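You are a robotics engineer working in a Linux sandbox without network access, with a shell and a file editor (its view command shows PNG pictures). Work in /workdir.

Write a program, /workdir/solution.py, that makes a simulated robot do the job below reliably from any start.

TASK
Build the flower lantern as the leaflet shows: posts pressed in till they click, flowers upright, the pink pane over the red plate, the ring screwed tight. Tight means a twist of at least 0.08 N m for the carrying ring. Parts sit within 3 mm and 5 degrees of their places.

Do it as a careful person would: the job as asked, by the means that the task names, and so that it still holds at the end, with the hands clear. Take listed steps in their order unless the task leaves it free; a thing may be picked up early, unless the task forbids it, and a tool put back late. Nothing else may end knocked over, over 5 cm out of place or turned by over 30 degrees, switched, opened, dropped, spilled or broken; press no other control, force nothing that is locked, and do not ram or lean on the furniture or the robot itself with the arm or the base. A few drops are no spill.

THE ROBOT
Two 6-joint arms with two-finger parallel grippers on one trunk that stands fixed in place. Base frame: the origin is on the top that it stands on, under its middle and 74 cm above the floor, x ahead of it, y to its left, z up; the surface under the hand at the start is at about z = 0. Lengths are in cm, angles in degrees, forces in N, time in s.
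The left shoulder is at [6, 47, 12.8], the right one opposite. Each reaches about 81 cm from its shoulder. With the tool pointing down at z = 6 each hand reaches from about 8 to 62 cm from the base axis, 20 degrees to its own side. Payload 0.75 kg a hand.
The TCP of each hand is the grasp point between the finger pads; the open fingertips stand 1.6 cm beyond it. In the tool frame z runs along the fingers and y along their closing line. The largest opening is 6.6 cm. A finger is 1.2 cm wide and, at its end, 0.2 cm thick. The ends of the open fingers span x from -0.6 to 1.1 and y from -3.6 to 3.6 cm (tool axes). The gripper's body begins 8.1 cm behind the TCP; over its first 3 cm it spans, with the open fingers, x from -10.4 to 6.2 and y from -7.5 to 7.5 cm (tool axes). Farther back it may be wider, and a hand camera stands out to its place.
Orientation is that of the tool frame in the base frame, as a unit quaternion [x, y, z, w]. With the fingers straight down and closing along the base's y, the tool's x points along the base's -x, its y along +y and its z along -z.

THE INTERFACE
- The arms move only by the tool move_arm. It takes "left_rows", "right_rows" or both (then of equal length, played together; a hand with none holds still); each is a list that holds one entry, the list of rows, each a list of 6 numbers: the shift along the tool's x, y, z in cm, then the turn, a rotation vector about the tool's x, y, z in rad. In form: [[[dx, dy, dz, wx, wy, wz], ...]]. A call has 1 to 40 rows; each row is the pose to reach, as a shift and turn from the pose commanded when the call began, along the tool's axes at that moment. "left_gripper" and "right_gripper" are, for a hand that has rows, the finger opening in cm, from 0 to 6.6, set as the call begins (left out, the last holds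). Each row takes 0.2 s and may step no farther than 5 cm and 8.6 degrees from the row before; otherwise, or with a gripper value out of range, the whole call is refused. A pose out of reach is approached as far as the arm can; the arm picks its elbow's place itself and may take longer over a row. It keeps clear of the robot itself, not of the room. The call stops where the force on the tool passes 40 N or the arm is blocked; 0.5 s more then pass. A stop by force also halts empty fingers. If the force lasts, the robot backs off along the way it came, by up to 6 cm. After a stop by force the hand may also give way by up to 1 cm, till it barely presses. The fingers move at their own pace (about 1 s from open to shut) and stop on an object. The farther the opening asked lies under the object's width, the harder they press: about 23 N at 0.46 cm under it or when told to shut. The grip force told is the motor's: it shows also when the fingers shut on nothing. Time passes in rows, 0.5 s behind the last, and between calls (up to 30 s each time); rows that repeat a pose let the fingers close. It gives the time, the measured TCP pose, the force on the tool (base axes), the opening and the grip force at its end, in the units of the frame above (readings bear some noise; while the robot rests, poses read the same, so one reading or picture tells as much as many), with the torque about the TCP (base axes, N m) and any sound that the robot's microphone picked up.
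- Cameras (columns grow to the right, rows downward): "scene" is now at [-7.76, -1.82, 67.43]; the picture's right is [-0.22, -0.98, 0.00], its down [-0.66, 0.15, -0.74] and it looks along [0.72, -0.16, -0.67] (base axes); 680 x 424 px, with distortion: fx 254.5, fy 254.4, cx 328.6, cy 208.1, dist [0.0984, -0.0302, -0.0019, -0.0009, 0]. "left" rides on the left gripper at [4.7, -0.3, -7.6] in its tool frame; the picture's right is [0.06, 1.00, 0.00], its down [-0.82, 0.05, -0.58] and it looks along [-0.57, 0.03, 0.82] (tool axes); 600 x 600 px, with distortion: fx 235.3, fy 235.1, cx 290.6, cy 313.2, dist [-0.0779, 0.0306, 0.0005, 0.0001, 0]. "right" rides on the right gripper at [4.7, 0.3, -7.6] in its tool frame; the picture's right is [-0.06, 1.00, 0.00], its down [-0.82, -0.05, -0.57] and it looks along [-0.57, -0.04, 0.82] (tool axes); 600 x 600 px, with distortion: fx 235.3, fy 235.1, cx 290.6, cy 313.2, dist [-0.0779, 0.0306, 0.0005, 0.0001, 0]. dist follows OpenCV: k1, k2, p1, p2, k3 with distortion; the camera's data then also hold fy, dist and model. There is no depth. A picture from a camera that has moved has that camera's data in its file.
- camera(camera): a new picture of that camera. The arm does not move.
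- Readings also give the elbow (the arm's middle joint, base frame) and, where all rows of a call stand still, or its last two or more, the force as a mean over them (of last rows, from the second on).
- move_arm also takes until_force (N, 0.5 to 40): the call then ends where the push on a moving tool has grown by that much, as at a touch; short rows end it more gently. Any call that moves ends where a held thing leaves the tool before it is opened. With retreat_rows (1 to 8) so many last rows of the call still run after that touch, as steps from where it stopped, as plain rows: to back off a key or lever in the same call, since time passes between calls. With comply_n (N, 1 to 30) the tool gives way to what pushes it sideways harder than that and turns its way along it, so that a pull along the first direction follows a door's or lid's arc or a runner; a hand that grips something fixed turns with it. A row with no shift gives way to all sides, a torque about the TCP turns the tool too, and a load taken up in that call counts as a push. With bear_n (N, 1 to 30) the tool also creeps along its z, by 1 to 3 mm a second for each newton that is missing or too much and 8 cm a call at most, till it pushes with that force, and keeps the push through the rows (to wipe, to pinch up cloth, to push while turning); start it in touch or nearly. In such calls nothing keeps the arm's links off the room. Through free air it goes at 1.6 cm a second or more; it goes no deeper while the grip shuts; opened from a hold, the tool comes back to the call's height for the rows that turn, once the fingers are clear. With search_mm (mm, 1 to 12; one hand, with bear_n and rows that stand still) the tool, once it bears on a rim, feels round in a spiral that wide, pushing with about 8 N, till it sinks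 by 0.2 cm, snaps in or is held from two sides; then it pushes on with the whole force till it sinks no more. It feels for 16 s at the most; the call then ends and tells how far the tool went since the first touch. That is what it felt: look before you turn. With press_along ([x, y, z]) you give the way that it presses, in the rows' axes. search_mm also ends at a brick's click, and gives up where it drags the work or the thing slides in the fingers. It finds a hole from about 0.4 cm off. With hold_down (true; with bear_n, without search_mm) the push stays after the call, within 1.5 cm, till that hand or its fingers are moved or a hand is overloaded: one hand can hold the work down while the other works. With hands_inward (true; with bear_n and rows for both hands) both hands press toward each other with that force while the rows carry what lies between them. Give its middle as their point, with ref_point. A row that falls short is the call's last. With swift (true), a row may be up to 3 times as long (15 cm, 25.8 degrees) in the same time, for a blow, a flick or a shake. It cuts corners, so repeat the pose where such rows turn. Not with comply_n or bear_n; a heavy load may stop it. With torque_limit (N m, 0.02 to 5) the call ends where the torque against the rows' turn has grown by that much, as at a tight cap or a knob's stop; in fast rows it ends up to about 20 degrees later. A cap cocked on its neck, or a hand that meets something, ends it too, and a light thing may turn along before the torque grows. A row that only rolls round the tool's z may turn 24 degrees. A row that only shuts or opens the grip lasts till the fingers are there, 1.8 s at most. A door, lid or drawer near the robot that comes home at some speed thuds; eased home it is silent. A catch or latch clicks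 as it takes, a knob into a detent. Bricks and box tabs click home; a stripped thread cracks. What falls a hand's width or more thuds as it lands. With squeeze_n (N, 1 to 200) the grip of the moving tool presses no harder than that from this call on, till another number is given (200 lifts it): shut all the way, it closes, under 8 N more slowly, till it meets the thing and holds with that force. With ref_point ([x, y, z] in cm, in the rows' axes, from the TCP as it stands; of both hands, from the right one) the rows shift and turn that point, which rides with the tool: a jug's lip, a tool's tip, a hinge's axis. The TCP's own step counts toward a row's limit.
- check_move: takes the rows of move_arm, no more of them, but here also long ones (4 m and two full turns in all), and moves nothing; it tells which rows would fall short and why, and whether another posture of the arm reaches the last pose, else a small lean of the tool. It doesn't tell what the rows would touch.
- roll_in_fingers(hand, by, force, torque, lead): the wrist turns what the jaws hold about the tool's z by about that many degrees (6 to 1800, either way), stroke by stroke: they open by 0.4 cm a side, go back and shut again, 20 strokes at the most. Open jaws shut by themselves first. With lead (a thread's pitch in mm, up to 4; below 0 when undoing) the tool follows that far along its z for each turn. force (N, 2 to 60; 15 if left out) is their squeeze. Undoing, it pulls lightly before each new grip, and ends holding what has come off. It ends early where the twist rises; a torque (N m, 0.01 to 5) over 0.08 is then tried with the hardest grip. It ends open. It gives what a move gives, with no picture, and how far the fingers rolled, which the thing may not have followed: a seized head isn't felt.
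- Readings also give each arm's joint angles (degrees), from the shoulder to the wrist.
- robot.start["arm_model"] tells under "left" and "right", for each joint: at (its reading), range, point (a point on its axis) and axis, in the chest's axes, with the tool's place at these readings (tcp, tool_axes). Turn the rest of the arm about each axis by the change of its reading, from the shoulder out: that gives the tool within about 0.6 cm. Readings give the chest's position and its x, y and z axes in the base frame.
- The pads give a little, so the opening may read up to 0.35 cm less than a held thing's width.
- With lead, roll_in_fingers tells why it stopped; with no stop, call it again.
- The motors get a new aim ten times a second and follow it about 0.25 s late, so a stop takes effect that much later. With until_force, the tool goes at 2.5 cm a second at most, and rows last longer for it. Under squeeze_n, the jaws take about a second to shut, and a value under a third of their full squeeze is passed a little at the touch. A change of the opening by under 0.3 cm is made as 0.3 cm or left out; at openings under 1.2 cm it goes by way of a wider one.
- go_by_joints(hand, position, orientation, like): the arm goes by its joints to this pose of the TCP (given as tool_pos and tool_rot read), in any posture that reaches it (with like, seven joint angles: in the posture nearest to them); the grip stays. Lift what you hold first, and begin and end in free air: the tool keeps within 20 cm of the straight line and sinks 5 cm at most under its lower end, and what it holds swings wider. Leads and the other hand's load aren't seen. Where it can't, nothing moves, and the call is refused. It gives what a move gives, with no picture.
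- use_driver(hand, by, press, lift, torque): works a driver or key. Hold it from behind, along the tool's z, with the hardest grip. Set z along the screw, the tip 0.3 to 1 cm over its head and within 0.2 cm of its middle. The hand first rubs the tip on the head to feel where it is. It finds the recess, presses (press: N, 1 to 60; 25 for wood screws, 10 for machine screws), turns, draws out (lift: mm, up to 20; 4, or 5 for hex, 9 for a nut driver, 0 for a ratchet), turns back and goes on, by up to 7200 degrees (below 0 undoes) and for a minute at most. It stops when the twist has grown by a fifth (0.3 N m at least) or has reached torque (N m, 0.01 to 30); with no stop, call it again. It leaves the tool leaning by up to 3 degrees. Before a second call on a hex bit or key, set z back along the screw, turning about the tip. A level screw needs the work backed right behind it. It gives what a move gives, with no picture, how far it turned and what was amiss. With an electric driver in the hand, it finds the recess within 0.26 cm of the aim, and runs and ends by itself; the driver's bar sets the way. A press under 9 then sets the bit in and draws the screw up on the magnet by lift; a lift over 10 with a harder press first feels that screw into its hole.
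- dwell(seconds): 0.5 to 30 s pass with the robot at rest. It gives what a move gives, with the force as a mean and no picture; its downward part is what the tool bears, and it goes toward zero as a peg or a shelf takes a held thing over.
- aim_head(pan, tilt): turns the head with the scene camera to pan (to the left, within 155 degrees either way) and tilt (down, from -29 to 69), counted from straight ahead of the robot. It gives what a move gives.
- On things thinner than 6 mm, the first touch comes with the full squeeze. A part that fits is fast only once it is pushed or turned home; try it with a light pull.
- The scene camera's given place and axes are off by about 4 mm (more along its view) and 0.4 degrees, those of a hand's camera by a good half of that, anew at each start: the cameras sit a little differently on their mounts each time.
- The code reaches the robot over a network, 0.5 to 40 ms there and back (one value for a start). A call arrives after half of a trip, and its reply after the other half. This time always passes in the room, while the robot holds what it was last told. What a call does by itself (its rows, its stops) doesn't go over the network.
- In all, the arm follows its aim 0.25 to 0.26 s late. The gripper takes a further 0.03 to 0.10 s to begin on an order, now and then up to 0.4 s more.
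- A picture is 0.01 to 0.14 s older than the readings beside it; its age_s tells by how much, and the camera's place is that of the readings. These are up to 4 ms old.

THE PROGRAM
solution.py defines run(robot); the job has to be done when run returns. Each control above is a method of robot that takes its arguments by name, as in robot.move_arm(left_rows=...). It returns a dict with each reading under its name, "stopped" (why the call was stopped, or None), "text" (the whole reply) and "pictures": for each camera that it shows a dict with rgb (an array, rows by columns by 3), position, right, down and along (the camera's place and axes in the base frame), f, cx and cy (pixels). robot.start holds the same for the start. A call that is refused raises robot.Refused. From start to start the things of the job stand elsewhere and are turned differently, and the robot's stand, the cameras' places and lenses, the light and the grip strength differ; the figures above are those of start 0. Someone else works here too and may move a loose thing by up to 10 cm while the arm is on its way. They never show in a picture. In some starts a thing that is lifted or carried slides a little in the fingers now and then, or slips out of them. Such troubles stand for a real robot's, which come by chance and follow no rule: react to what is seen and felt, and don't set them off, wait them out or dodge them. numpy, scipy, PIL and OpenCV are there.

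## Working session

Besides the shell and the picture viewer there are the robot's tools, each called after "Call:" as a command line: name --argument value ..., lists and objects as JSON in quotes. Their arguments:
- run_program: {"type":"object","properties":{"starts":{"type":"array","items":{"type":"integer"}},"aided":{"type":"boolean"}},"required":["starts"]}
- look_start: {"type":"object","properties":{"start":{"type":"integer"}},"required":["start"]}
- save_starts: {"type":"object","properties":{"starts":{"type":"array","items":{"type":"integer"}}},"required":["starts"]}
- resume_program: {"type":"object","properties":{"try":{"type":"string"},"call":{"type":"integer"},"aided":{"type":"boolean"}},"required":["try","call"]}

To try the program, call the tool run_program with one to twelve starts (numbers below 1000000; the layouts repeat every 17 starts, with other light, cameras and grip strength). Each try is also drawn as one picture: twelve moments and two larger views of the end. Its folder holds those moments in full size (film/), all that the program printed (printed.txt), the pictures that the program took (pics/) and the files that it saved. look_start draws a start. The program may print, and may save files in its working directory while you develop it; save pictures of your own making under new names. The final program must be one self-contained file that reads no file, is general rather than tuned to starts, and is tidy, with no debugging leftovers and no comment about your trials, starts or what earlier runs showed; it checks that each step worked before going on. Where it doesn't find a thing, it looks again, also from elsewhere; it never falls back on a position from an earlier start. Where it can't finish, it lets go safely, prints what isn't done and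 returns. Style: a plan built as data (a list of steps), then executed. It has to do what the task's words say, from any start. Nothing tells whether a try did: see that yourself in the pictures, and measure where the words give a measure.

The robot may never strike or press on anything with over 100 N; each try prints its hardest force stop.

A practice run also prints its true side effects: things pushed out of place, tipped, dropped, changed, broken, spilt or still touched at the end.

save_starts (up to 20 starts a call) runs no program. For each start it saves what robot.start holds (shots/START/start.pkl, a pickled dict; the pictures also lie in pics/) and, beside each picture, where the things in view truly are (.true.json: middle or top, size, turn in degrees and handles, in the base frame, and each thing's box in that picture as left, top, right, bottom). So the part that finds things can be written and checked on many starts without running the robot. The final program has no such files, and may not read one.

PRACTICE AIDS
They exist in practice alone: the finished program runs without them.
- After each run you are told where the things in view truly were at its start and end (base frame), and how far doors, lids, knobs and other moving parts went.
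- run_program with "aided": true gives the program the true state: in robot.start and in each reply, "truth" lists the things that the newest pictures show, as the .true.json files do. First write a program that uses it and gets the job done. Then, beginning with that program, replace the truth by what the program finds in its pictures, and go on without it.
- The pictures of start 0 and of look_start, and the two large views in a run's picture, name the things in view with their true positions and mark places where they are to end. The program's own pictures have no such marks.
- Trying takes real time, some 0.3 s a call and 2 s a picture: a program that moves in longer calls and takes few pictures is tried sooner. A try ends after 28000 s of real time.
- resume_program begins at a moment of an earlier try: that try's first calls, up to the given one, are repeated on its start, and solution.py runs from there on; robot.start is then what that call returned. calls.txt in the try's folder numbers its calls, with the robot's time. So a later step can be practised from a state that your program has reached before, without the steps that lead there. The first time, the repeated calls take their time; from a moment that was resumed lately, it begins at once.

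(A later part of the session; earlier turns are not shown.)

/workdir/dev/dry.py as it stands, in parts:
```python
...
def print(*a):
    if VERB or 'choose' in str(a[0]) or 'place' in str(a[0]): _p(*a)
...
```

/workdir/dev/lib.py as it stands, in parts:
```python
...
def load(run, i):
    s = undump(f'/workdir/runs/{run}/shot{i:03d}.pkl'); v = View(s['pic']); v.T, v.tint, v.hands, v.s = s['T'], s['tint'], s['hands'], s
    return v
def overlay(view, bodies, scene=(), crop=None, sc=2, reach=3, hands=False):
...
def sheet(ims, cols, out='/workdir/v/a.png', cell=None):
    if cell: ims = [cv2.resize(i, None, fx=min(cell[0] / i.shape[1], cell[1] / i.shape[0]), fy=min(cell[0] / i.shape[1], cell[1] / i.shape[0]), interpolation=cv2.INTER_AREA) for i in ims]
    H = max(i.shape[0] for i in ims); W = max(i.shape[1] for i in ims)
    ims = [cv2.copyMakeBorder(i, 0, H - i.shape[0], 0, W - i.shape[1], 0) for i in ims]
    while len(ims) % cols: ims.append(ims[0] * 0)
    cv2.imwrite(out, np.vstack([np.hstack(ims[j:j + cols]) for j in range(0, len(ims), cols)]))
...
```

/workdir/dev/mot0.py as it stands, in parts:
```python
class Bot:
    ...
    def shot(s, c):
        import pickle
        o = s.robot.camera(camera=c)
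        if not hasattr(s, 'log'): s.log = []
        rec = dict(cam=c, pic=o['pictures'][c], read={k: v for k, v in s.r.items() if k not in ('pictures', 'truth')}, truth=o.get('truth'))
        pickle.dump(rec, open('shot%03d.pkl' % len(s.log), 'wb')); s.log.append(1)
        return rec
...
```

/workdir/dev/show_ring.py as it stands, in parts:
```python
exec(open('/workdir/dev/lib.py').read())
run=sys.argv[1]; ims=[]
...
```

Call:
run_program --starts '[17,18,19,27,22,23,25,29,30,31,32,33]' --aided true

```text
start 17: the program ran to its end; ended at 1779 s after 1029 calls; force stops 0; side effects: pane lantern leaflet is still touched; ln ring is still touched; picture: runs/032_start17/film.png
truly, at the start (base frame, cm): lantern base middle [42.7, -1.8, 1.2], turned 169.0 degrees; blue flower pane middle [41.5, 21.2, 6.5], turned 86.0 degrees; yellow flower pane middle [54.3, 20.4, 6.5], turned 86.0 degrees; green flower pane middle [35.1, 21.6, 6.5], turned 86.0 degrees; pink flower pane middle [47.9, 20.8, 6.5], turned 86.0 degrees; lantern roof middle [49.1, -38.2, 4.3], turned 85.0 degrees; grooved corner post middle [37.5, -43.0, 7.5], turned 86.0 degrees; grooved corner post middle [37.9, -37.4, 7.5], turned 86.0 degrees; grooved corner post middle [38.4, -31.9, 7.5], turned 86.0 degrees; grooved corner post middle [38.8, -26.3, 7.5], turned 86.0 degrees; carrying ring middle [39.6, 33.3, 3.1], turned 86.0 degrees; flower lantern leaflet middle [17.5, -8.7, 13.3], turned 90.0 degrees; post rack board middle [47.1, -35.3, 1.2], turned 86.0 degrees; pane rack board middle [45.2, 26.0, 1.4], turned 86.0 degrees
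truly, at the end (base frame, cm): lantern base middle [38.7, -11.1, 1.2], turned 89.0 degrees; blue flower pane middle [34.0, -11.0, 8.0], turned 89.0 degrees; yellow flower pane middle [38.5, -15.8, 8.0], turned -1.0 degrees; green flower pane middle [38.7, -6.5, 8.0], turned -1.0 degrees; lantern roof middle [39.0, -7.3, 16.6], turned 96.0 degrees; grooved corner post middle [33.9, -15.7, 7.6], turned 89.0 degrees; grooved corner post middle [34.1, -6.3, 7.6], turned 89.0 degrees; grooved corner post middle [43.3, -15.9, 7.6], turned 89.0 degrees; grooved corner post middle [43.5, -6.5, 7.6], turned 89.0 degrees; carrying ring middle [39.8, -2.4, 19.8], turned 152.0 degrees; flower lantern leaflet middle [17.6, -8.4, 13.3], turned 90.0 degrees; pane rack board middle [45.1, 26.2, 1.4], turned 86.0 degrees; post rack board middle [47.1, -35.3, 1.2], turned 86.0 degrees

start 18: the program ran to its end; ended at 1252 s after 703 calls; force stops 0; side effects: none; picture: runs/032_start18/film.png
truly, at the start (base frame, cm): lantern base middle [43.1, -5.1, 1.2], turned -74.0 degrees; flameless votive light middle [34.9, 32.1, 3.4], turned 145.0 degrees; blue flower pane middle [44.8, 18.8, 6.5], turned 95.0 degrees; yellow flower pane middle [57.6, 20.1, 6.5], turned 95.0 degrees; green flower pane middle [38.5, 18.2, 6.5], turned 95.0 degrees; pink flower pane middle [51.2, 19.5, 6.5], turned 95.0 degrees; lantern roof middle [50.7, -38.2, 4.3], turned 64.0 degrees; grooved corner post middle [37.2, -41.4, 7.5], turned 90.0 degrees; grooved corner post middle [37.2, -35.8, 7.5], turned 90.0 degrees; grooved corner post middle [37.2, -30.2, 7.5], turned 90.0 degrees; grooved corner post middle [37.2, -24.6, 7.5], turned 90.0 degrees; carrying ring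 middle [41.1, 30.5, 3.1], turned 95.0 degrees; flower lantern leaflet middle [19.0, -5.2, 13.3], turned 89.0 degrees; post rack board middle [46.2, -33.0, 1.2], turned 90.0 degrees; pane rack board middle [47.7, 24.1, 1.4], turned 95.0 degrees
truly, at the end (base frame, cm): lantern base middle [38.8, -11.0, 1.2], turned -90.0 degrees; yellow flower pane middle [38.9, -6.3, 8.0], turned 0.0 degrees; green flower pane middle [38.8, -15.8, 8.0], turned 0.0 degrees; pink flower pane middle [34.1, -10.9, 8.0], turned 90.0 degrees; lantern roof middle [38.9, -11.0, 16.6], turned 89.0 degrees; grooved corner post middle [34.2, -15.7, 7.6], turned 91.0 degrees; grooved corner post middle [34.2, -6.3, 7.6], turned 91.0 degrees; grooved corner post middle [43.6, -6.3, 7.6], turned 90.0 degrees; carrying ring middle [38.8, -11.0, 21.4], turned 50.0 degrees; post rack board middle [46.2, -33.0, 1.2], turned 90.0 degrees; pane rack board middle [47.7, 24.1, 1.4], turned 95.0 degrees; flower lantern leaflet middle [19.0, -5.2, 13.3], turned 89.0 degrees

start 19: the program ran to its end; ended at 1282 s after 722 calls; force stops 1, the hardest at 40 N; side effects: none; picture: runs/032_start19/film.png
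truly, at the start (base frame, cm): lantern base middle [40.7, -3.2, 1.2], turned -141.0 degrees; flameless votive light middle [50.6, 36.3, 3.4], turned 19.0 degrees; blue flower pane middle [43.1, 19.8, 6.5], turned 88.0 degrees; yellow flower pane middle [55.9, 19.4, 6.5], turned 88.0 degrees; green flower pane middle [36.7, 20.0, 6.5], turned 88.0 degrees; pink flower pane middle [49.5, 19.6, 6.5], turned 88.0 degrees; lantern roof middle [48.1, -30.9, 4.3], turned -22.0 degrees; grooved corner post middle [36.9, -41.0, 7.5], turned 89.0 degrees; grooved corner post middle [37.0, -35.4, 7.5], turned 89.0 degrees; grooved corner post middle [37.1, -29.8, 7.5], turned 89.0 degrees; grooved corner post middle [37.2, -24.2, 7.5], turned 89.0 degrees; carrying ring middle [40.8, 31.9, 3.1], turned 88.0 degrees; flower lantern leaflet middle [18.3, -8.8, 13.3], turned 92.0 degrees; post rack board middle [46.0, -32.7, 1.2], turned 89.0 degrees; pane rack board middle [46.6, 24.7, 1.4], turned 88.0 degrees
truly, at the end (base frame, cm): lantern base middle [39.5, -10.0, 1.2], turned -90.0 degrees; yellow flower pane middle [39.6, -5.2, 8.0], turned 0.0 degrees; green flower pane middle [39.6, -14.6, 8.0], turned 0.0 degrees; pink flower pane middle [34.9, -9.9, 8.0], turned 90.0 degrees; lantern roof middle [39.6, -10.0, 16.6], turned -1.0 degrees; grooved corner post middle [34.9, -14.7, 7.6], turned 90.0 degrees; grooved corner post middle [34.8, -5.3, 7.6], turned 90.0 degrees; grooved corner post middle [44.2, -5.3, 7.6], turned 91.0 degrees; carrying ring middle [39.6, -10.0, 21.4], turned 105.0 degrees; post rack board middle [46.0, -32.7, 1.2], turned 89.0 degrees; pane rack board middle [46.6, 24.8, 1.4], turned 88.0 degrees; flower lantern leaflet middle [18.3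, -8.8, 13.3], turned 92.0 degrees

start 27: the program ran to its end; ended at 923 s after 465 calls; force stops 0; side effects: none; picture: runs/032_start27/film.png
truly, at the start (base frame, cm): lantern base middle [49.6, -2.1, 1.2], turned -115.0 degrees; flameless votive light middle [31.8, 25.0, 3.0], turned 71.0 degrees; blue flower pane middle [44.5, 19.9, 6.5], turned 97.0 degrees; yellow flower pane middle [57.2, 21.4, 6.5], turned 97.0 degrees; green flower pane middle [38.1, 19.1, 6.5], turned 97.0 degrees; pink flower pane middle [50.8, 20.7, 6.5], turned 97.0 degrees; lantern roof middle [52.1, -29.3, 4.3], turned 66.0 degrees; grooved corner post middle [36.8, -42.7, 7.5], turned 88.0 degrees; grooved corner post middle [37.1, -37.2, 7.5], turned 88.0 degrees; grooved corner post middle [37.3, -31.6, 7.5], turned 88.0 degrees; grooved corner post middle [37.5, -26.0, 7.5], turned 88.0 degrees; carrying ring middle [40.4, 31.4, 3.1], turned 97.0 degrees; flower lantern leaflet middle [18.3, -5.2, 13.3], turned 86.0 degrees; pane rack board middle [47.2, 25.3, 1.4], turned 97.0 degrees; post rack board middle [46.2, -34.7, 1.2], turned 88.0 degrees
truly, at the end (base frame, cm): lantern base middle [35.2, -4.2, 1.2], turned -61.0 degrees; flameless votive light middle [35.2, -4.3, 3.5], turned -163.0 degrees; blue flower pane middle [39.3, -2.0, 8.0], turned 119.0 degrees; yellow flower pane middle [50.6, -8.5, 0.2], turned 91.0 degrees; green flower pane middle [43.1, 18.1, 6.5], turned 104.0 degrees; pink flower pane middle [54.9, 21.0, 6.5], turned 104.0 degrees; lantern roof middle [52.1, -29.3, 4.3], turned 66.0 degrees; grooved corner post middle [33.4, -10.6, 7.6], turned 119.0 degrees; grooved corner post middle [28.8, -2.4, 7.6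], turned 120.0 degrees; grooved corner post middle [41.6, -6.0, 7.6], turned 120.0 degrees; grooved corner post middle [37.0, 2.2, 7.6], turned 119.0 degrees; carrying ring middle [43.3, 30.5, 3.1], turned 103.0 degrees; post rack board middle [46.2, -34.7, 1.2], turned 88.0 degrees; pane rack board middle [50.9, 25.2, 1.4], turned 104.0 degrees

start 22: the program ran to its end; ended at 1264 s after 709 calls; force stops 0; side effects: none; picture: runs/032_start22/film.png
truly, at the start (base frame, cm): lantern base middle [40.3, -5.8, 1.2], turned 127.0 degrees; flameless votive light middle [31.4, 35.4, 3.0], turned 44.0 degrees; blue flower pane middle [44.3, 20.0, 6.5], turned 92.0 degrees; yellow flower pane middle [57.1, 20.4, 6.5], turned 92.0 degrees; green flower pane middle [37.9, 19.8, 6.5], turned 92.0 degrees; pink flower pane middle [50.7, 20.2, 6.5], turned 92.0 degrees; lantern roof middle [51.5, -35.9, 4.3], turned -46.0 degrees; grooved corner post middle [37.5, -42.4, 7.5], turned 90.0 degrees; grooved corner post middle [37.5, -36.8, 7.5], turned 90.0 degrees; grooved corner post middle [37.5, -31.2, 7.5], turned 90.0 degrees; grooved corner post middle [37.5, -25.6, 7.5], turned 90.0 degrees; carrying ring middle [43.9, 34.3, 1.5], turned -151.0 degrees; post rack board middle [46.5, -34.0, 1.2], turned 90.0 degrees; flower lantern leaflet middle [17.8, -2.9, 13.3], turned 90.0 degrees
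truly, at the end (base frame, cm): lantern base middle [39.6, -11.1, 1.2], turned 90.0 degrees; blue flower pane middle [34.8, -11.0, 8.0], turned 90.0 degrees; yellow flower pane middle [39.6, -15.7, 8.0], turned 0.0 degrees; green flower pane middle [39.6, -6.3, 8.0], turned 0.0 degrees; lantern roof middle [39.5, -11.1, 16.6], turned -1.0 degrees; grooved corner post middle [34.8, -15.8, 7.6], turned 90.0 degrees; grooved corner post middle [34.8, -6.4, 7.6], turned 90.0 degrees; grooved corner post middle [44.2, -6.4, 7.6], turned 90.0 degrees; carrying ring middle [39.5, -11.1, 21.4], turned 37.0 degrees; post rack board middle [46.5, -34.0, 1.2], turned 90.0 degrees; pane rack board middle [47.6, 25.1, 1.4], turned 92.0 degrees

start 23: the program ran to its end; ended at 1381 s after 794 calls; force stops 0; side effects: none; picture: runs/032_start23/film.png
truly, at the start (base frame, cm): lantern base middle [46.5, -7.1, 1.2], turned 165.0 degrees; flameless votive light middle [60.8, -1.7, 2.5], turned 91.0 degrees; blue flower pane middle [42.1, 18.2, 6.5], turned 102.0 degrees; yellow flower pane middle [54.6, 20.8, 6.5], turned 102.0 degrees; green flower pane middle [35.8, 16.8, 6.5], turned 102.0 degrees; pink flower pane middle [48.3, 19.5, 6.5], turned 102.0 degrees; lantern roof middle [49.4, -36.7, 4.3], turned 61.0 degrees; grooved corner post middle [37.2, -41.5, 7.5], turned 82.0 degrees; grooved corner post middle [38.1, -36.0, 7.5], turned 82.0 degrees; grooved corner post middle [38.9, -30.4, 7.5], turned 82.0 degrees; grooved corner post middle [39.7, -24.9, 7.5], turned 82.0 degrees; carrying ring middle [41.4, 32.0, 1.5], turned 14.0 degrees; flower lantern leaflet middle [16.2, -8.0, 13.3], turned 90.0 degrees; post rack board middle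 [47.4, -34.5, 1.2], turned 82.0 degrees
truly, at the end (base frame, cm): lantern base middle [39.0, -10.2, 1.2], turned 176.0 degrees; blue flower pane middle [38.7, -14.9, 8.0], turned -4.0 degrees; green flower pane middle [34.3, -9.9, 8.0], turned 86.0 degrees; pink flower pane middle [39.4, -5.5, 8.0], turned -4.0 degrees; lantern roof middle [39.2, -10.2, 16.6], turned 86.0 degrees; grooved corner post middle [34.0, -14.6, 7.6], turned 86.0 degrees; grooved corner post middle [34.7, -5.2, 7.6], turned 86.0 degrees; grooved corner post middle [44.1, -5.9, 7.6], turned 86.0 degrees; carrying ring middle [39.2, -10.2, 21.4], turned 135.0 degrees; post rack board middle [47.4, -34.5, 1.2], turned 82.0 degrees; pane rack board middle [44.3, 23.8, 1.4], turned 102.0 degrees; flower lantern leaflet middle [16.2, -8.0, 13.3], turned 90.0 degrees

start 25: the program ran to its end; ended at 919 s after 529 calls; force stops 1, the hardest at 51 N; side effects: ln light on the floor; ln pink is still touched; picture: runs/032_start25/film.png
truly, at the start (base frame, cm): lantern base middle [42.8, -7.3, 1.2], turned -11.0 degrees; flameless votive light middle [44.4, 6.1, 2.5], turned 8.0 degrees; blue flower pane middle [44.0, 21.1, 6.5], turned 97.0 degrees; yellow flower pane middle [56.7, 22.7, 6.5], turned 97.0 degrees; green flower pane middle [37.6, 20.3, 6.5], turned 97.0 degrees; pink flower pane middle [50.3, 21.9, 6.5], turned 97.0 degrees; lantern roof middle [51.2, -32.2, 4.3], turned -85.0 degrees; grooved corner post middle [38.5, -42.8, 7.5], turned 88.0 degrees; grooved corner post middle [38.6, -37.2, 7.5], turned 88.0 degrees; grooved corner post middle [38.8, -31.6, 7.5], turned 88.0 degrees; grooved corner post middle [39.0, -26.0, 7.5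], turned 88.0 degrees; carrying ring middle [38.8, 35.4, 1.5], turned 93.0 degrees; flower lantern leaflet middle [16.4, -5.4, 13.3], turned 87.0 degrees; post rack board middle [47.7, -34.6, 1.2], turned 88.0 degrees; pane rack board middle [46.7, 26.5, 1.4], turned 97.0 degrees
truly, at the end (base frame, cm): lantern base middle [49.1, -31.3, 7.9], turned -19.0 degrees; blue flower pane middle [51.3, -24.6, 2.1], turned -18.0 degrees; yellow flower pane middle [65.3, 23.9, 6.5], turned 103.0 degrees; green flower pane middle [46.5, 19.6, 6.5], turned 103.0 degrees; pink flower pane middle [52.9, -9.1, 2.3], turned 33.0 degrees; lantern roof middle [55.8, -49.8, 4.0], turned -47.0 degrees; grooved corner post middle [46.9, -23.3, 11.7], turned -114.0 degrees; grooved corner post middle [46.5, -24.3, 2.4], turned -117.0 degrees; grooved corner post middle [55.8, -26.2, 11.7], turned -110.0 degrees; carrying ring middle [45.8, 34.7, 1.5], turned 99.0 degrees; post rack board middle [47.8, -34.8, 1.2], turned 88.0 degrees; pane rack board middle [54.5, 26.5, 1.4], turned 103.0 degrees; flower lantern leaflet middle [16.4, -5.4, 13.3], turned 87.0 degrees

start 29: the program ran to its end; ended at 1247 s after 719 calls; force stops 0; side effects: none; picture: runs/032_start29/film.png
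truly, at the start (base frame, cm): lantern base middle [48.9, -9.8, 1.2], turned -115.0 degrees; flameless votive light middle [33.7, 40.5, 2.5], turned -109.0 degrees; blue flower pane middle [43.8, 18.8, 6.5], turned 94.0 degrees; yellow flower pane middle [56.5, 19.7, 6.5], turned 94.0 degrees; green flower pane middle [37.4, 18.3, 6.5], turned 94.0 degrees; pink flower pane middle [50.1, 19.3, 6.5], turned 94.0 degrees; lantern roof middle [51.5, -37.5, 4.3], turned 108.0 degrees; grooved corner post middle [36.5, -42.2, 7.5], turned 83.0 degrees; grooved corner post middle [37.2, -36.7, 7.5], turned 83.0 degrees; grooved corner post middle [37.9, -31.1, 7.5], turned 83.0 degrees; grooved corner post middle [38.7, -25.6, 7.5], turned 83.0 degrees; carrying ring middle [47.9, 31.0, 1.5], turned 94.0 degrees; flower lantern leaflet middle [16.9, -8.8, 13.3], turned 89.0 degrees; post rack board middle [46.5, -35.0, 1.2], turned 83.0 degrees
truly, at the end (base frame, cm): lantern base middle [38.7, -11.7, 1.2], turned -92.0 degrees; yellow flower pane middle [39.0, -6.9, 8.0], turned -2.0 degrees; green flower pane middle [38.7, -16.3, 8.0], turned -2.0 degrees; pink flower pane middle [34.1, -11.5, 8.0], turned 88.0 degrees; lantern roof middle [38.8, -11.7, 16.6], turned 177.0 degrees; grooved corner post middle [34.0, -16.2, 7.6], turned 88.0 degrees; grooved corner post middle [34.3, -6.8, 7.6], turned 88.0 degrees; grooved corner post middle [43.7, -7.1, 7.6], turned 88.0 degrees; carrying ring middle [38.8, -11.6, 21.4], turned -104.0 degrees; post rack board middle [46.5, -35.0, 1.2], turned 83.0 degrees; pane rack board middle [46.7, 24.0, 1.4], turned 94.0 degrees; flower lantern leaflet middle [16.9, -8.8, 13.3], turned 89.0 degrees

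start 30: the program ran to its end; ended at 1160 s after 666 calls; force stops 0; side effects: none; picture: runs/032_start30/film.png
truly, at the start (base frame, cm): lantern base middle [50.2, -1.0, 1.2], turned 42.0 degrees; flameless votive light middle [36.8, 5.2, 2.5], turned 87.0 degrees; blue flower pane middle [42.0, 20.2, 6.5], turned 88.0 degrees; yellow flower pane middle [54.8, 19.9, 6.5], turned 88.0 degrees; green flower pane middle [35.6, 20.4, 6.5], turned 88.0 degrees; pink flower pane middle [48.4, 20.0, 6.5], turned 88.0 degrees; lantern roof middle [51.0, -28.9, 4.3], turned 14.0 degrees; grooved corner post middle [39.9, -40.9, 7.5], turned 88.0 degrees; grooved corner post middle [40.1, -35.3, 7.5], turned 88.0 degrees; grooved corner post middle [40.3, -29.7, 7.5], turned 88.0 degrees; grooved corner post middle [40.5, -24.1, 7.5], turned 88.0 degrees; carrying ring middle [50.3, 33.8, 1.5], turned 144.0 degrees; flower lantern leaflet middle [19.8, -10.4, 13.3], turned 86.0 degrees; post rack board middle [49.2, -32.8, 1.2], turned 88.0 degrees; pane rack board middle [45.5, 25.1, 1.4], turned 88.0 degrees
truly, at the end (base frame, cm): lantern base middle [39.2, -10.5, 1.2], turned -4.0 degrees; blue flower pane middle [39.6, -5.7, 8.0], turned -4.0 degrees; yellow flower pane middle [34.4, -10.1, 8.0], turned 86.0 degrees; pink flower pane middle [38.9, -15.0, 8.0], turned -4.0 degrees; lantern roof middle [39.3, -10.3, 16.6], turned -4.0 degrees; grooved corner post middle [34.1, -14.8, 7.6], turned 86.0 degrees; grooved corner post middle [34.8, -5.4, 7.6], turned 86.0 degrees; grooved corner post middle [44.2, -6.1, 7.6], turned 86.0 degrees; carrying ring middle [39.3, -10.3, 21.4], turned 128.0 degrees; post rack board middle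 [49.2, -32.8, 1.2], turned 88.0 degrees; pane rack board middle [45.5, 25.1, 1.4], turned 88.0 degrees; flower lantern leaflet middle [19.8, -10.4, 13.3], turned 86.0 degrees

start 31: the program ran to its end; ended at 1318 s after 737 calls; force stops 0; side effects: none; picture: runs/032_start31/film.png
truly, at the start (base frame, cm): lantern base middle [40.1, -4.5, 1.2], turned 83.0 degrees; flameless votive light middle [44.6, 42.5, 2.5], turned -89.0 degrees; blue flower pane middle [43.1, 19.0, 6.5], turned 90.0 degrees; yellow flower pane middle [55.9, 19.0, 6.5], turned 90.0 degrees; green flower pane middle [36.7, 19.0, 6.5], turned 90.0 degrees; pink flower pane middle [49.5, 19.0, 6.5], turned 90.0 degrees; lantern roof middle [49.7, -34.1, 4.3], turned -106.0 degrees; grooved corner post middle [36.7, -42.6, 7.5], turned 81.0 degrees; grooved corner post middle [37.5, -37.0, 7.5], turned 81.0 degrees; grooved corner post middle [38.3, -31.5, 7.5], turned 81.0 degrees; grooved corner post middle [39.2, -26.0, 7.5], turned 81.0 degrees; carrying ring middle [42.9, 33.5, 1.5], turned -154.0 degrees; flower lantern leaflet middle [19.0, 0.2, 13.3], turned 93.0 degrees; pane rack board middle [46.5, 24.0, 1.4], turned 90.0 degrees; post rack board middle [46.8, -35.6, 1.2], turned 81.0 degrees
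truly, at the end (base frame, cm): lantern base middle [39.1, -11.0, 1.2], turned 87.0 degrees; blue flower pane middle [34.3, -10.7, 8.0], turned 87.0 degrees; yellow flower pane middle [38.8, -15.6, 8.0], turned -3.0 degrees; green flower pane middle [39.3, -6.3, 8.0], turned -3.0 degrees; lantern roof middle [39.1, -11.0, 16.6], turned -93.0 degrees; grooved corner post middle [34.1, -15.4, 7.6], turned 87.0 degrees; grooved corner post middle [34.6, -6.0, 7.6], turned 86.0 degrees; grooved corner post middle [44.0, -6.6, 7.6], turned 87.0 degrees; carrying ring middle [39.1, -10.9, 21.4], turned -95.0 degrees; post rack board middle [46.8, -35.6, 1.2], turned 81.0 degrees; pane rack board middle [46.5, 24.0, 1.4], turned 90.0 degrees

start 32: the program ran to its end; ended at 548 s after 340 calls; force stops 0; side effects: ln pink is still touched; picture: runs/032_start32/film.png
truly, at the start (base frame, cm): lantern base middle [49.1, -7.7, 1.2], turned -101.0 degrees; flameless votive light middle [36.0, 31.6, 3.4], turned 76.0 degrees; blue flower pane middle [43.6, 18.2, 6.5], turned 93.0 degrees; yellow flower pane middle [56.4, 18.8, 6.5], turned 93.0 degrees; green flower pane middle [37.2, 17.9, 6.5], turned 93.0 degrees; pink flower pane middle [50.0, 18.5, 6.5], turned 93.0 degrees; lantern roof middle [51.4, -28.7, 4.3], turned 179.0 degrees; grooved corner post middle [36.9, -40.8, 7.5], turned 89.0 degrees; grooved corner post middle [36.9, -35.2, 7.5], turned 89.0 degrees; grooved corner post middle [37.0, -29.6, 7.5], turned 89.0 degrees; grooved corner post middle [37.1, -24.0, 7.5], turned 89.0 degrees; carrying ring middle [44.4, 31.7, 1.5], turned -140.0 degrees; flower lantern leaflet middle [18.1, -1.5, 13.3], turned 88.0 degrees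; post rack board middle [46.0, -32.5, 1.2], turned 89.0 degrees; pane rack board middle [46.7, 23.4, 1.4], turned 93.0 degrees
truly, at the end (base frame, cm): lantern base middle [38.3, -10.7, 1.2], turned -89.0 degrees; flameless votive light middle [38.4, -10.8, 3.5], turned 80.0 degrees; blue flower pane middle [43.1, -10.6, 8.0], turned 91.0 degrees; yellow flower pane middle [65.1, 19.0, 6.5], turned 99.0 degrees; green flower pane middle [46.0, 16.1, 6.5], turned 99.0 degrees; pink flower pane middle [37.2, 0.9, 16.4], turned 90.0 degrees; lantern roof middle [51.4, -28.7, 4.3], turned 179.0 degrees; grooved corner post middle [33.7, -15.5, 7.6], turned 91.0 degrees; grooved corner post middle [33.5, -6.1, 7.6], turned 91.0 degrees; grooved corner post middle [43.1, -15.3, 7.6], turned 92.0 degrees; grooved corner post middle [42.9, -5.9, 7.6], turned 91.0 degrees; carrying ring middle [51.2, 30.5, 1.5], turned -134.0 degrees; flower lantern leaflet middle [18.1, -1.5, 13.3], turned 88.0 degrees; post rack board middle [46.0, -32.5, 1.2], turned 89.0 degrees; pane rack board middle [54.5, 22.4, 1.4], turned 99.0 degrees

start 33: the program ran to its end; ended at 1221 s after 683 calls; force stops 1, the hardest at 42 N; side effects: none; picture: runs/032_start33/film.png
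truly, at the start (base frame, cm): lantern base middle [43.2, -3.8, 1.2], turned -45.0 degrees; flameless votive light middle [61.7, -7.2, 2.5], turned -110.0 degrees; blue flower pane middle [44.3, 19.4, 6.5], turned 89.0 degrees; yellow flower pane middle [57.1, 19.2, 6.5], turned 89.0 degrees; green flower pane middle [37.9, 19.5, 6.5], turned 89.0 degrees; pink flower pane middle [50.7, 19.3, 6.5], turned 89.0 degrees; lantern roof middle [52.2, -34.1, 4.3], turned 86.0 degrees; grooved corner post middle [37.6, -41.4, 7.5], turned 86.0 degrees; grooved corner post middle [38.0, -35.8, 7.5], turned 86.0 degrees; grooved corner post middle [38.5, -30.2, 7.5], turned 86.0 degrees; grooved corner post middle [38.9, -24.6, 7.5], turned 86.0 degrees; carrying ring middle [44.5, 31.7, 1.5], turned 146.0 degrees; flower lantern leaflet middle [17.2, -0.7, 13.3], turned 87.0 degrees; pane rack board middle [47.8, 24.4, 1.4], turned 89.0 degrees; post rack board middle [47.2, -33.7, 1.2], turned 86.0 degrees
truly, at the end (base frame, cm): lantern base middle [38.8, -10.6, 1.2], turned -3.0 degrees; blue flower pane middle [39.1, -5.8, 8.0], turned -3.0 degrees; yellow flower pane middle [34.0, -10.2, 8.0], turned 87.0 degrees; pink flower pane middle [38.6, -15.1, 8.0], turned -3.0 degrees; lantern roof middle [38.9, -10.4, 16.6], turned 87.0 degrees; grooved corner post middle [33.8, -14.9, 7.6], turned 87.0 degrees; grooved corner post middle [34.3, -5.6, 7.6], turned 87.0 degrees; grooved corner post middle [43.7, -6.1, 7.6], turned 87.0 degrees; carrying ring middle [38.9, -10.4, 21.4], turned 135.0 degrees; post rack board middle [47.2, -33.7, 1.2], turned 86.0 degrees; pane rack board middle [47.8, 24.4, 1.4], turned 89.0 degrees
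```

```bash
cd /workdir; cat > dev/sum.sh <<'EOF'
#!/bin/bash
for r in /workdir/runs/$1_*; do echo "## $(basename $r): $(tail -1 $r/log.txt | cut -c1-100)"; grep -E "^==" $r/log.txt | grep -v above | awk '{printf "%s:%s ", $2,$4}'; echo; grep -E "^Trouble|STOP|clicked False|Error" $r/log.txt | grep -v "torque grew" | cut -c1-150 | uniq -c; done
EOF
chmod +x dev/sum.sh; dev/sum.sh 032
```

```text
## 032_start17: Not done: set the ring on its stud; screw the ring tight
cal:44 survey:64 base:79 trouble79:79 trouble115:115 trouble136:136 light:170 post1:199 post2:242 post3:280 post4:319 press:319 plate:333 blue:388 yellow:468 green:520 pink:592 roof:651 trouble894:894 trouble955:955 trouble1005:1005 trouble1026:1026 
      1 Trouble in trying to set the light into the well: there is no way to take hold of the part
      2 Trouble in trying to set the light into the well: the lantern is not where it was
      1 Trouble in trying to set the ring on its stud: the thread does not catch
      3 Trouble in trying to set the ring on its stud: the lantern is not where it was
      1    [1029] STOP stopped in row 9 (right hand): the arm was blocked (upper arm on something outside); the commanded pose is now the measured one
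      1 Trouble in withdrawing the right hand: the right arm was stopped: stopped in row 9 (right hand): the arm was blocked (upper arm on something outside);
## 032_start18: The lantern is built.
cal:44 survey:65 base:83 light:108 post1:148 post2:185 post3:219 post4:251 press:251 plate:257 blue:314 yellow:366 green:419 pink:469 roof:503 ring:587 tight:701 
## 032_start19: The lantern is built.
cal:44 survey:64 base:85 light:116 post1:159 post2:188 post3:224 post4:258 press:258 plate:264 blue:313 yellow:365 green:417 pink:468 roof:510 trouble537:537 ring:606 tight:720 
      1    [537] STOP stopped in row 1 (left hand): the force on the tool passed its limit at 40 N (the readings are from after the stop); the commanded pose 
      1 Trouble in trying to set the ring on its stud: the left arm was stopped: stopped in row 1 (left hand): the force on the tool passed its limit at 40 N 
## 032_start22: The lantern is built.
cal:44 survey:64 base:79 trouble84:84 light:132 post1:168 post2:209 post3:238 post4:282 press:282 plate:296 blue:347 yellow:402 green:455 pink:511 roof:545 ring:602 tight:707 
      1 Trouble in trying to set the light into the well: the part is not where it was
## 032_start23: The lantern is built.
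cal:44 survey:86 base:102 light:132 post1:185 post2:219 post3:266 post4:301 press:313 plate:323 blue:376 yellow:428 green:487 pink:535 roof:569 ring:693 tight:792 
      1   clicked False
## 032_start25: Not done: slide in the yellow pane; slide in the green pane; slide in the pink pane; put on the roof
cal:44 survey:64 base:80 light:111 post1:147 post2:189 post3:220 post4:268 press:268 plate:271 blue:343 trouble454:454 trouble481:481 trouble504:504 trouble527:527 
      1 Trouble in trying to slide in the yellow pane: the part is not where it should be
      3 Trouble in trying to slide in the yellow pane: the part cannot be brought to its place
      1    [529] STOP stopped in row 5 (right hand): the force on the tool passed its limit at 51 N (the readings are from after the stop); the commanded pose
      1 Trouble in withdrawing the right hand: the right arm was stopped: stopped in row 5 (right hand): the force on the tool passed its limit at 51 N (the r
## 032_start27: Not done: slide in the yellow pane; slide in the green pane; slide in the pink pane; put on the roof
cal:44 survey:64 base:84 light:135 post1:167 post2:202 post3:230 post4:259 press:259 plate:265 trouble277:277 blue:371 trouble412:412 trouble438:438 trouble449:449 trouble460:460 
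      1 Trouble in trying to slide in the blue pane: the fingers have missed the part
      1 Trouble in trying to slide in the yellow pane: the lantern is not where it was
      3 Trouble in trying to slide in the yellow pane: the part cannot be brought to its place
## 032_start29: The lantern is built.
cal:44 survey:64 base:81 light:112 post1:157 post2:193 post3:232 post4:277 press:300 plate:306 blue:363 yellow:416 green:468 pink:520 roof:556 ring:602 tight:717 
      2   clicked False
## 032_start30: The lantern is built.
cal:44 survey:64 base:84 light:110 post1:143 post2:191 post3:228 post4:263 press:263 plate:266 blue:315 yellow:367 green:414 pink:467 roof:500 ring:571 tight:664 
## 032_start31: The lantern is built.
cal:44 survey:64 base:81 light:108 post1:138 post2:172 post3:211 post4:249 press:249 plate:263 blue:334 yellow:385 green:440 pink:495 roof:531 ring:628 tight:735 
## 032_start32: Not done: slide in the yellow pane; slide in the green pane; slide in the pink pane; put on the roof
cal:44 survey:65 base:82 light:109 post1:156 post2:187 post3:218 post4:252 press:252 plate:258 blue:308 trouble339:339 trouble339:339 trouble339:339 trouble339:339 
      1 Trouble in trying to slide in the yellow pane: the fingers have missed the part
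      3 Trouble in trying to slide in the yellow pane: the left arm has no free way
      1 Trouble in withdrawing the left hand: the left arm has no free way
## 032_start33: The lantern is built.
cal:44 survey:65 trouble76:76 base:116 light:142 post1:171 post2:200 post3:233 post4:263 press:263 plate:266 blue:320 yellow:375 green:422 pink:474 roof:511 ring:583 tight:681 
      1    [76] STOP stopped in row 1 (right hand): the force on the tool passed its limit at 42 N (the readings are from after the stop); the commanded pose 
      1 Trouble in trying to bring the base to the workplace: the right arm was stopped: stopped in row 1 (right hand): the force on the tool passed its limit
```

```bash
cd /workdir && cat > dev/lg.sh <<'EOF'
#!/bin/bash
# lg.sh run from to
sed -n "/^== $2 /,/^== $3 /p" /workdir/runs/$1/log.txt | grep -vE "^    aim|^    press|^  File|^    [a-z^~]|^Traceback|^$|^<run|^ +\^|^ +~" | cut -c1-${4:-190}
EOF
chmod +x dev/lg.sh; dev/lg.sh 032_start32 blue trouble339; echo; dev/lg.sh 032_start27 plate trouble277
```

```text
== blue call 308 clock 486 real 1176 cpu 140
  choose left cost 0.55 tilt 69 heading -81
  refit yellow [61] [0.56 0.49 0.71] [ 2.26 -0.64 -0.27  1.01 -2.91  8.95]
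  refit yellow [61] [0.71 0.75 0.75] [ 0.15 -0.1  -1.1  -0.16 -0.13  0.36]
  examine 61 trust 0.75 yellow [59.42 17.34 -0.62] yaw 106.9 lean 3.0 | true c [56.4, 18.8, 6.5] yaw 93.0 tilt 2 foot [0.9, 12.1] dxy [ 2.77 -1.59]
  choose left cost 1.14 tilt 69 heading -81
  refit yellow [62] [0.74 0.76 0.74] [ 0.21 -0.24  0.07  1.11  0.96 -3.83]
  examine 62 trust 0.76 yellow [59.63 17.1  -0.56] yaw 103.0 lean 2.9 | true c [56.4, 18.8, 6.5] yaw 93.0 tilt 2 foot [0.9, 12.1] dxy [ 3.05 -1.93]
  choose left cost 0.38 tilt 68 heading -83
  at grasp [-0.09 -0.15 -0.06 -0.23 -0.12 -0.21]
  gap 0.34 32.9 [-0.11 -0.13 -0.02 -0.13 -0.88 -0.47]
  choose right cost 1.78 tilt 25 heading 90
  refit yellow [63] [0.55 0.59 0.53 0.57] [ 0.55  0.15  0.05 -0.54 -2.32 -4.71]
  examine 63 trust 0.59 yellow [38.73  0.2  10.08] yaw 85.3 lean 2.6 | true c [65.1, 19.0, 6.5] yaw 99.0 tilt 4 foot [0.9, 12.1] dxy [-26.62 -18.76]
  choose right cost 1.46 tilt 25 heading 87
  at grasp [-0.46  0.25 -0.23 -0.25  0.29  0.62]
  gap 0.0 25.7 [ 0.24 -0.1  -0.24  0.09  0.1  -0.16]
Trouble in trying to slide in the yellow pane: the fingers have missed the part
== trouble339 call 339 clock 542 real 1264 cpu 146

== plate call 265 clock 458 real 1114 cpu 144
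  choose left cost 0.64 tilt 70 heading -88
  refit blue [53] [0.43 0.6  0.53] [-0.35 -0.04 -0.01 -0.55  0.13 -3.09]
  examine 53 trust 0.60 blue [44.11 19.91  0.88] yaw 88.3 lean 0.4 | true c [49.2, 19.6, 6.5] yaw 103.0 tilt 3 foot [0.9, 12.1] dxy [-5.07  0.34]
  choose left cost 0.26 tilt 70 heading -91
  at grasp [ 0.08  0.07  0.07 -0.04 -0.49 -0.02]
  gap 0.0 21.6 [ 0.04  0.09 -0.02  0.12 -0.2  -0.02]
Trouble in trying to slide in the blue pane: the fingers have missed the part
== trouble277 call 277 clock 479 real 1145 cpu 146
```

View /workdir/runs/032_start32/film.png

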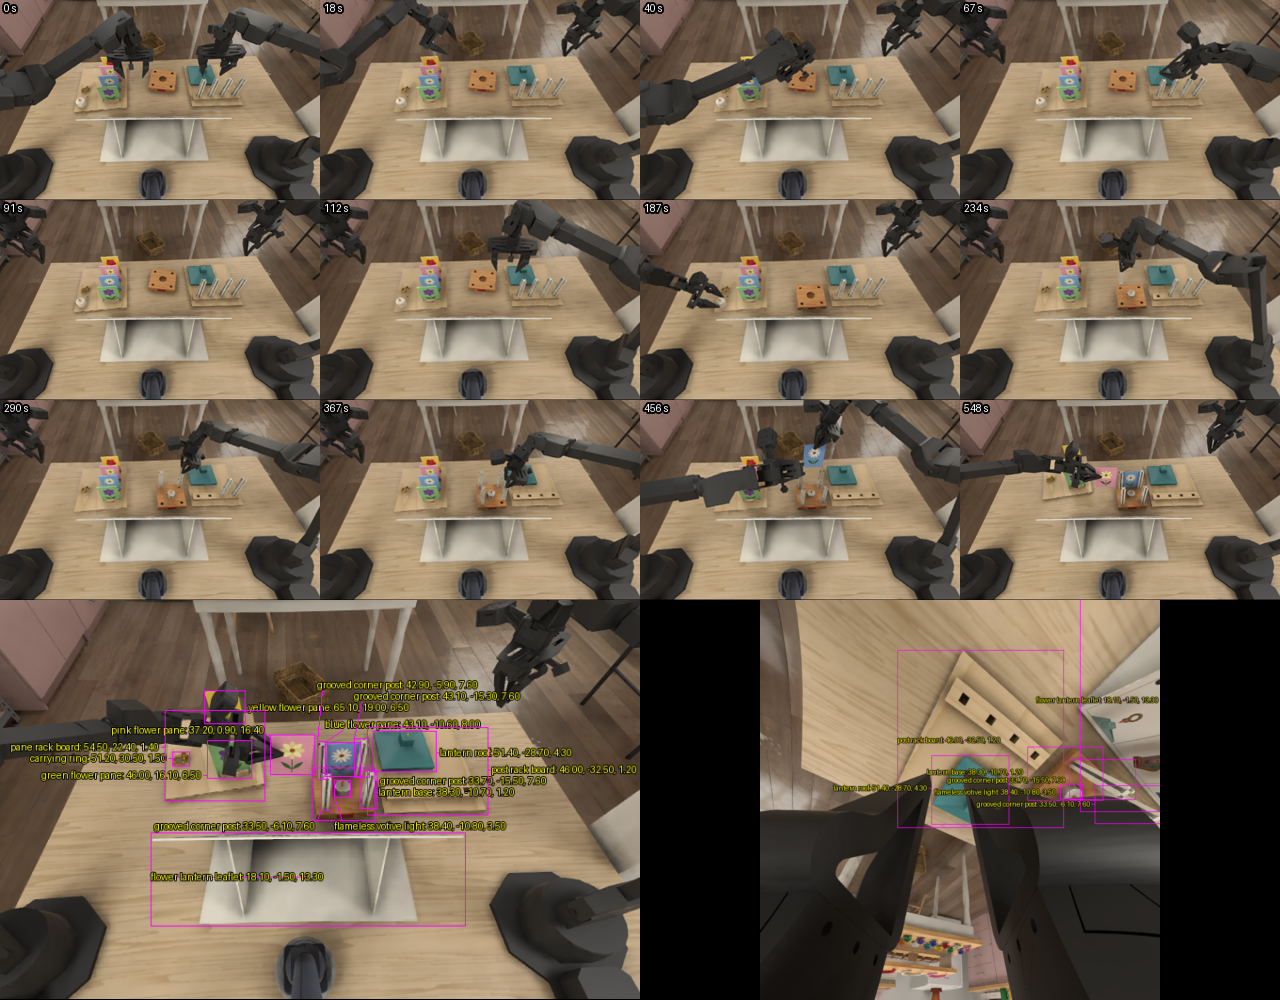

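```bash
cd /workdir && cat > dev/sh.py <<'EOF'
exec(open('/workdir/dev/lib.py').read())
# sh.py run shot... : the shots with what the program believed
run = sys.argv[1]; ims = []
for i in sys.argv[2:]:
    if '_' in i: run = i; continue
    v = load(run, int(i)); th = [t for t in v.s['things'] if t.shape.colour != 'table']
    im = overlay(v, th, sc=1) if os.environ.get('O', '1') == '1' else v.rgb[..., ::-1].copy()
    cv2.putText(im, f"{run} {i} {v.s['cam']} call {v.s['call']}", (10, 20), 0, .6, (255, 255, 0), 2); ims.append(im)
    if os.environ.get('T'): print(i, [(t['name'][:14], t['centre'], t['yaw'], t['tilt']) for t in v.s['truth'] if os.environ['T'] in t['name']])
sheet(ims, min(len(ims), int(os.environ.get('C', 3))), cell=(640, 640))
EOF
T=pane python dev/sh.py 032_start32 61 62 63 032_start27 53
```

```text
61 [('blue flower pa', [43.1, -10.6, 8.0], 91.0, 0), ('yellow flower ', [56.4, 18.8, 6.5], 93.0, 2), ('green flower p', [37.2, 17.9, 6.5], 93.0, 2), ('pink flower pa', [50.0, 18.5, 6.5], 93.0, 2), ('pane rack boar', [46.7, 23.4, 1.4], 93.0, 0)]
62 [('blue flower pa', [43.1, -10.6, 8.0], 91.0, 0), ('yellow flower ', [56.4, 18.8, 6.5], 93.0, 2), ('green flower p', [37.2, 17.9, 6.5], 93.0, 2), ('pink flower pa', [50.0, 18.5, 6.5], 93.0, 2), ('pane rack boar', [46.7, 23.4, 1.4], 93.0, 0)]
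63 [('blue flower pa', [43.1, -10.6, 8.0], 91.0, 0), ('yellow flower ', [65.1, 19.0, 6.5], 99.0, 4), ('green flower p', [46.0, 16.1, 6.5], 99.0, 3), ('pink flower pa', [37.1, 0.8, 17.2], 90.0, 0), ('pane rack boar', [54.5, 22.4, 1.4], 99.0, 0)]
53 [('blue flower pa', [49.2, 19.6, 6.5], 103.0, 3), ('yellow flower ', [61.1, 22.4, 6.5], 104.0, 4), ('green flower p', [43.1, 18.1, 6.5], 104.0, 4), ('pink flower pa', [54.9, 20.9, 6.5], 104.0, 4), ('pane rack boar', [50.9, 25.1, 1.4], 104.0, 0)]
```

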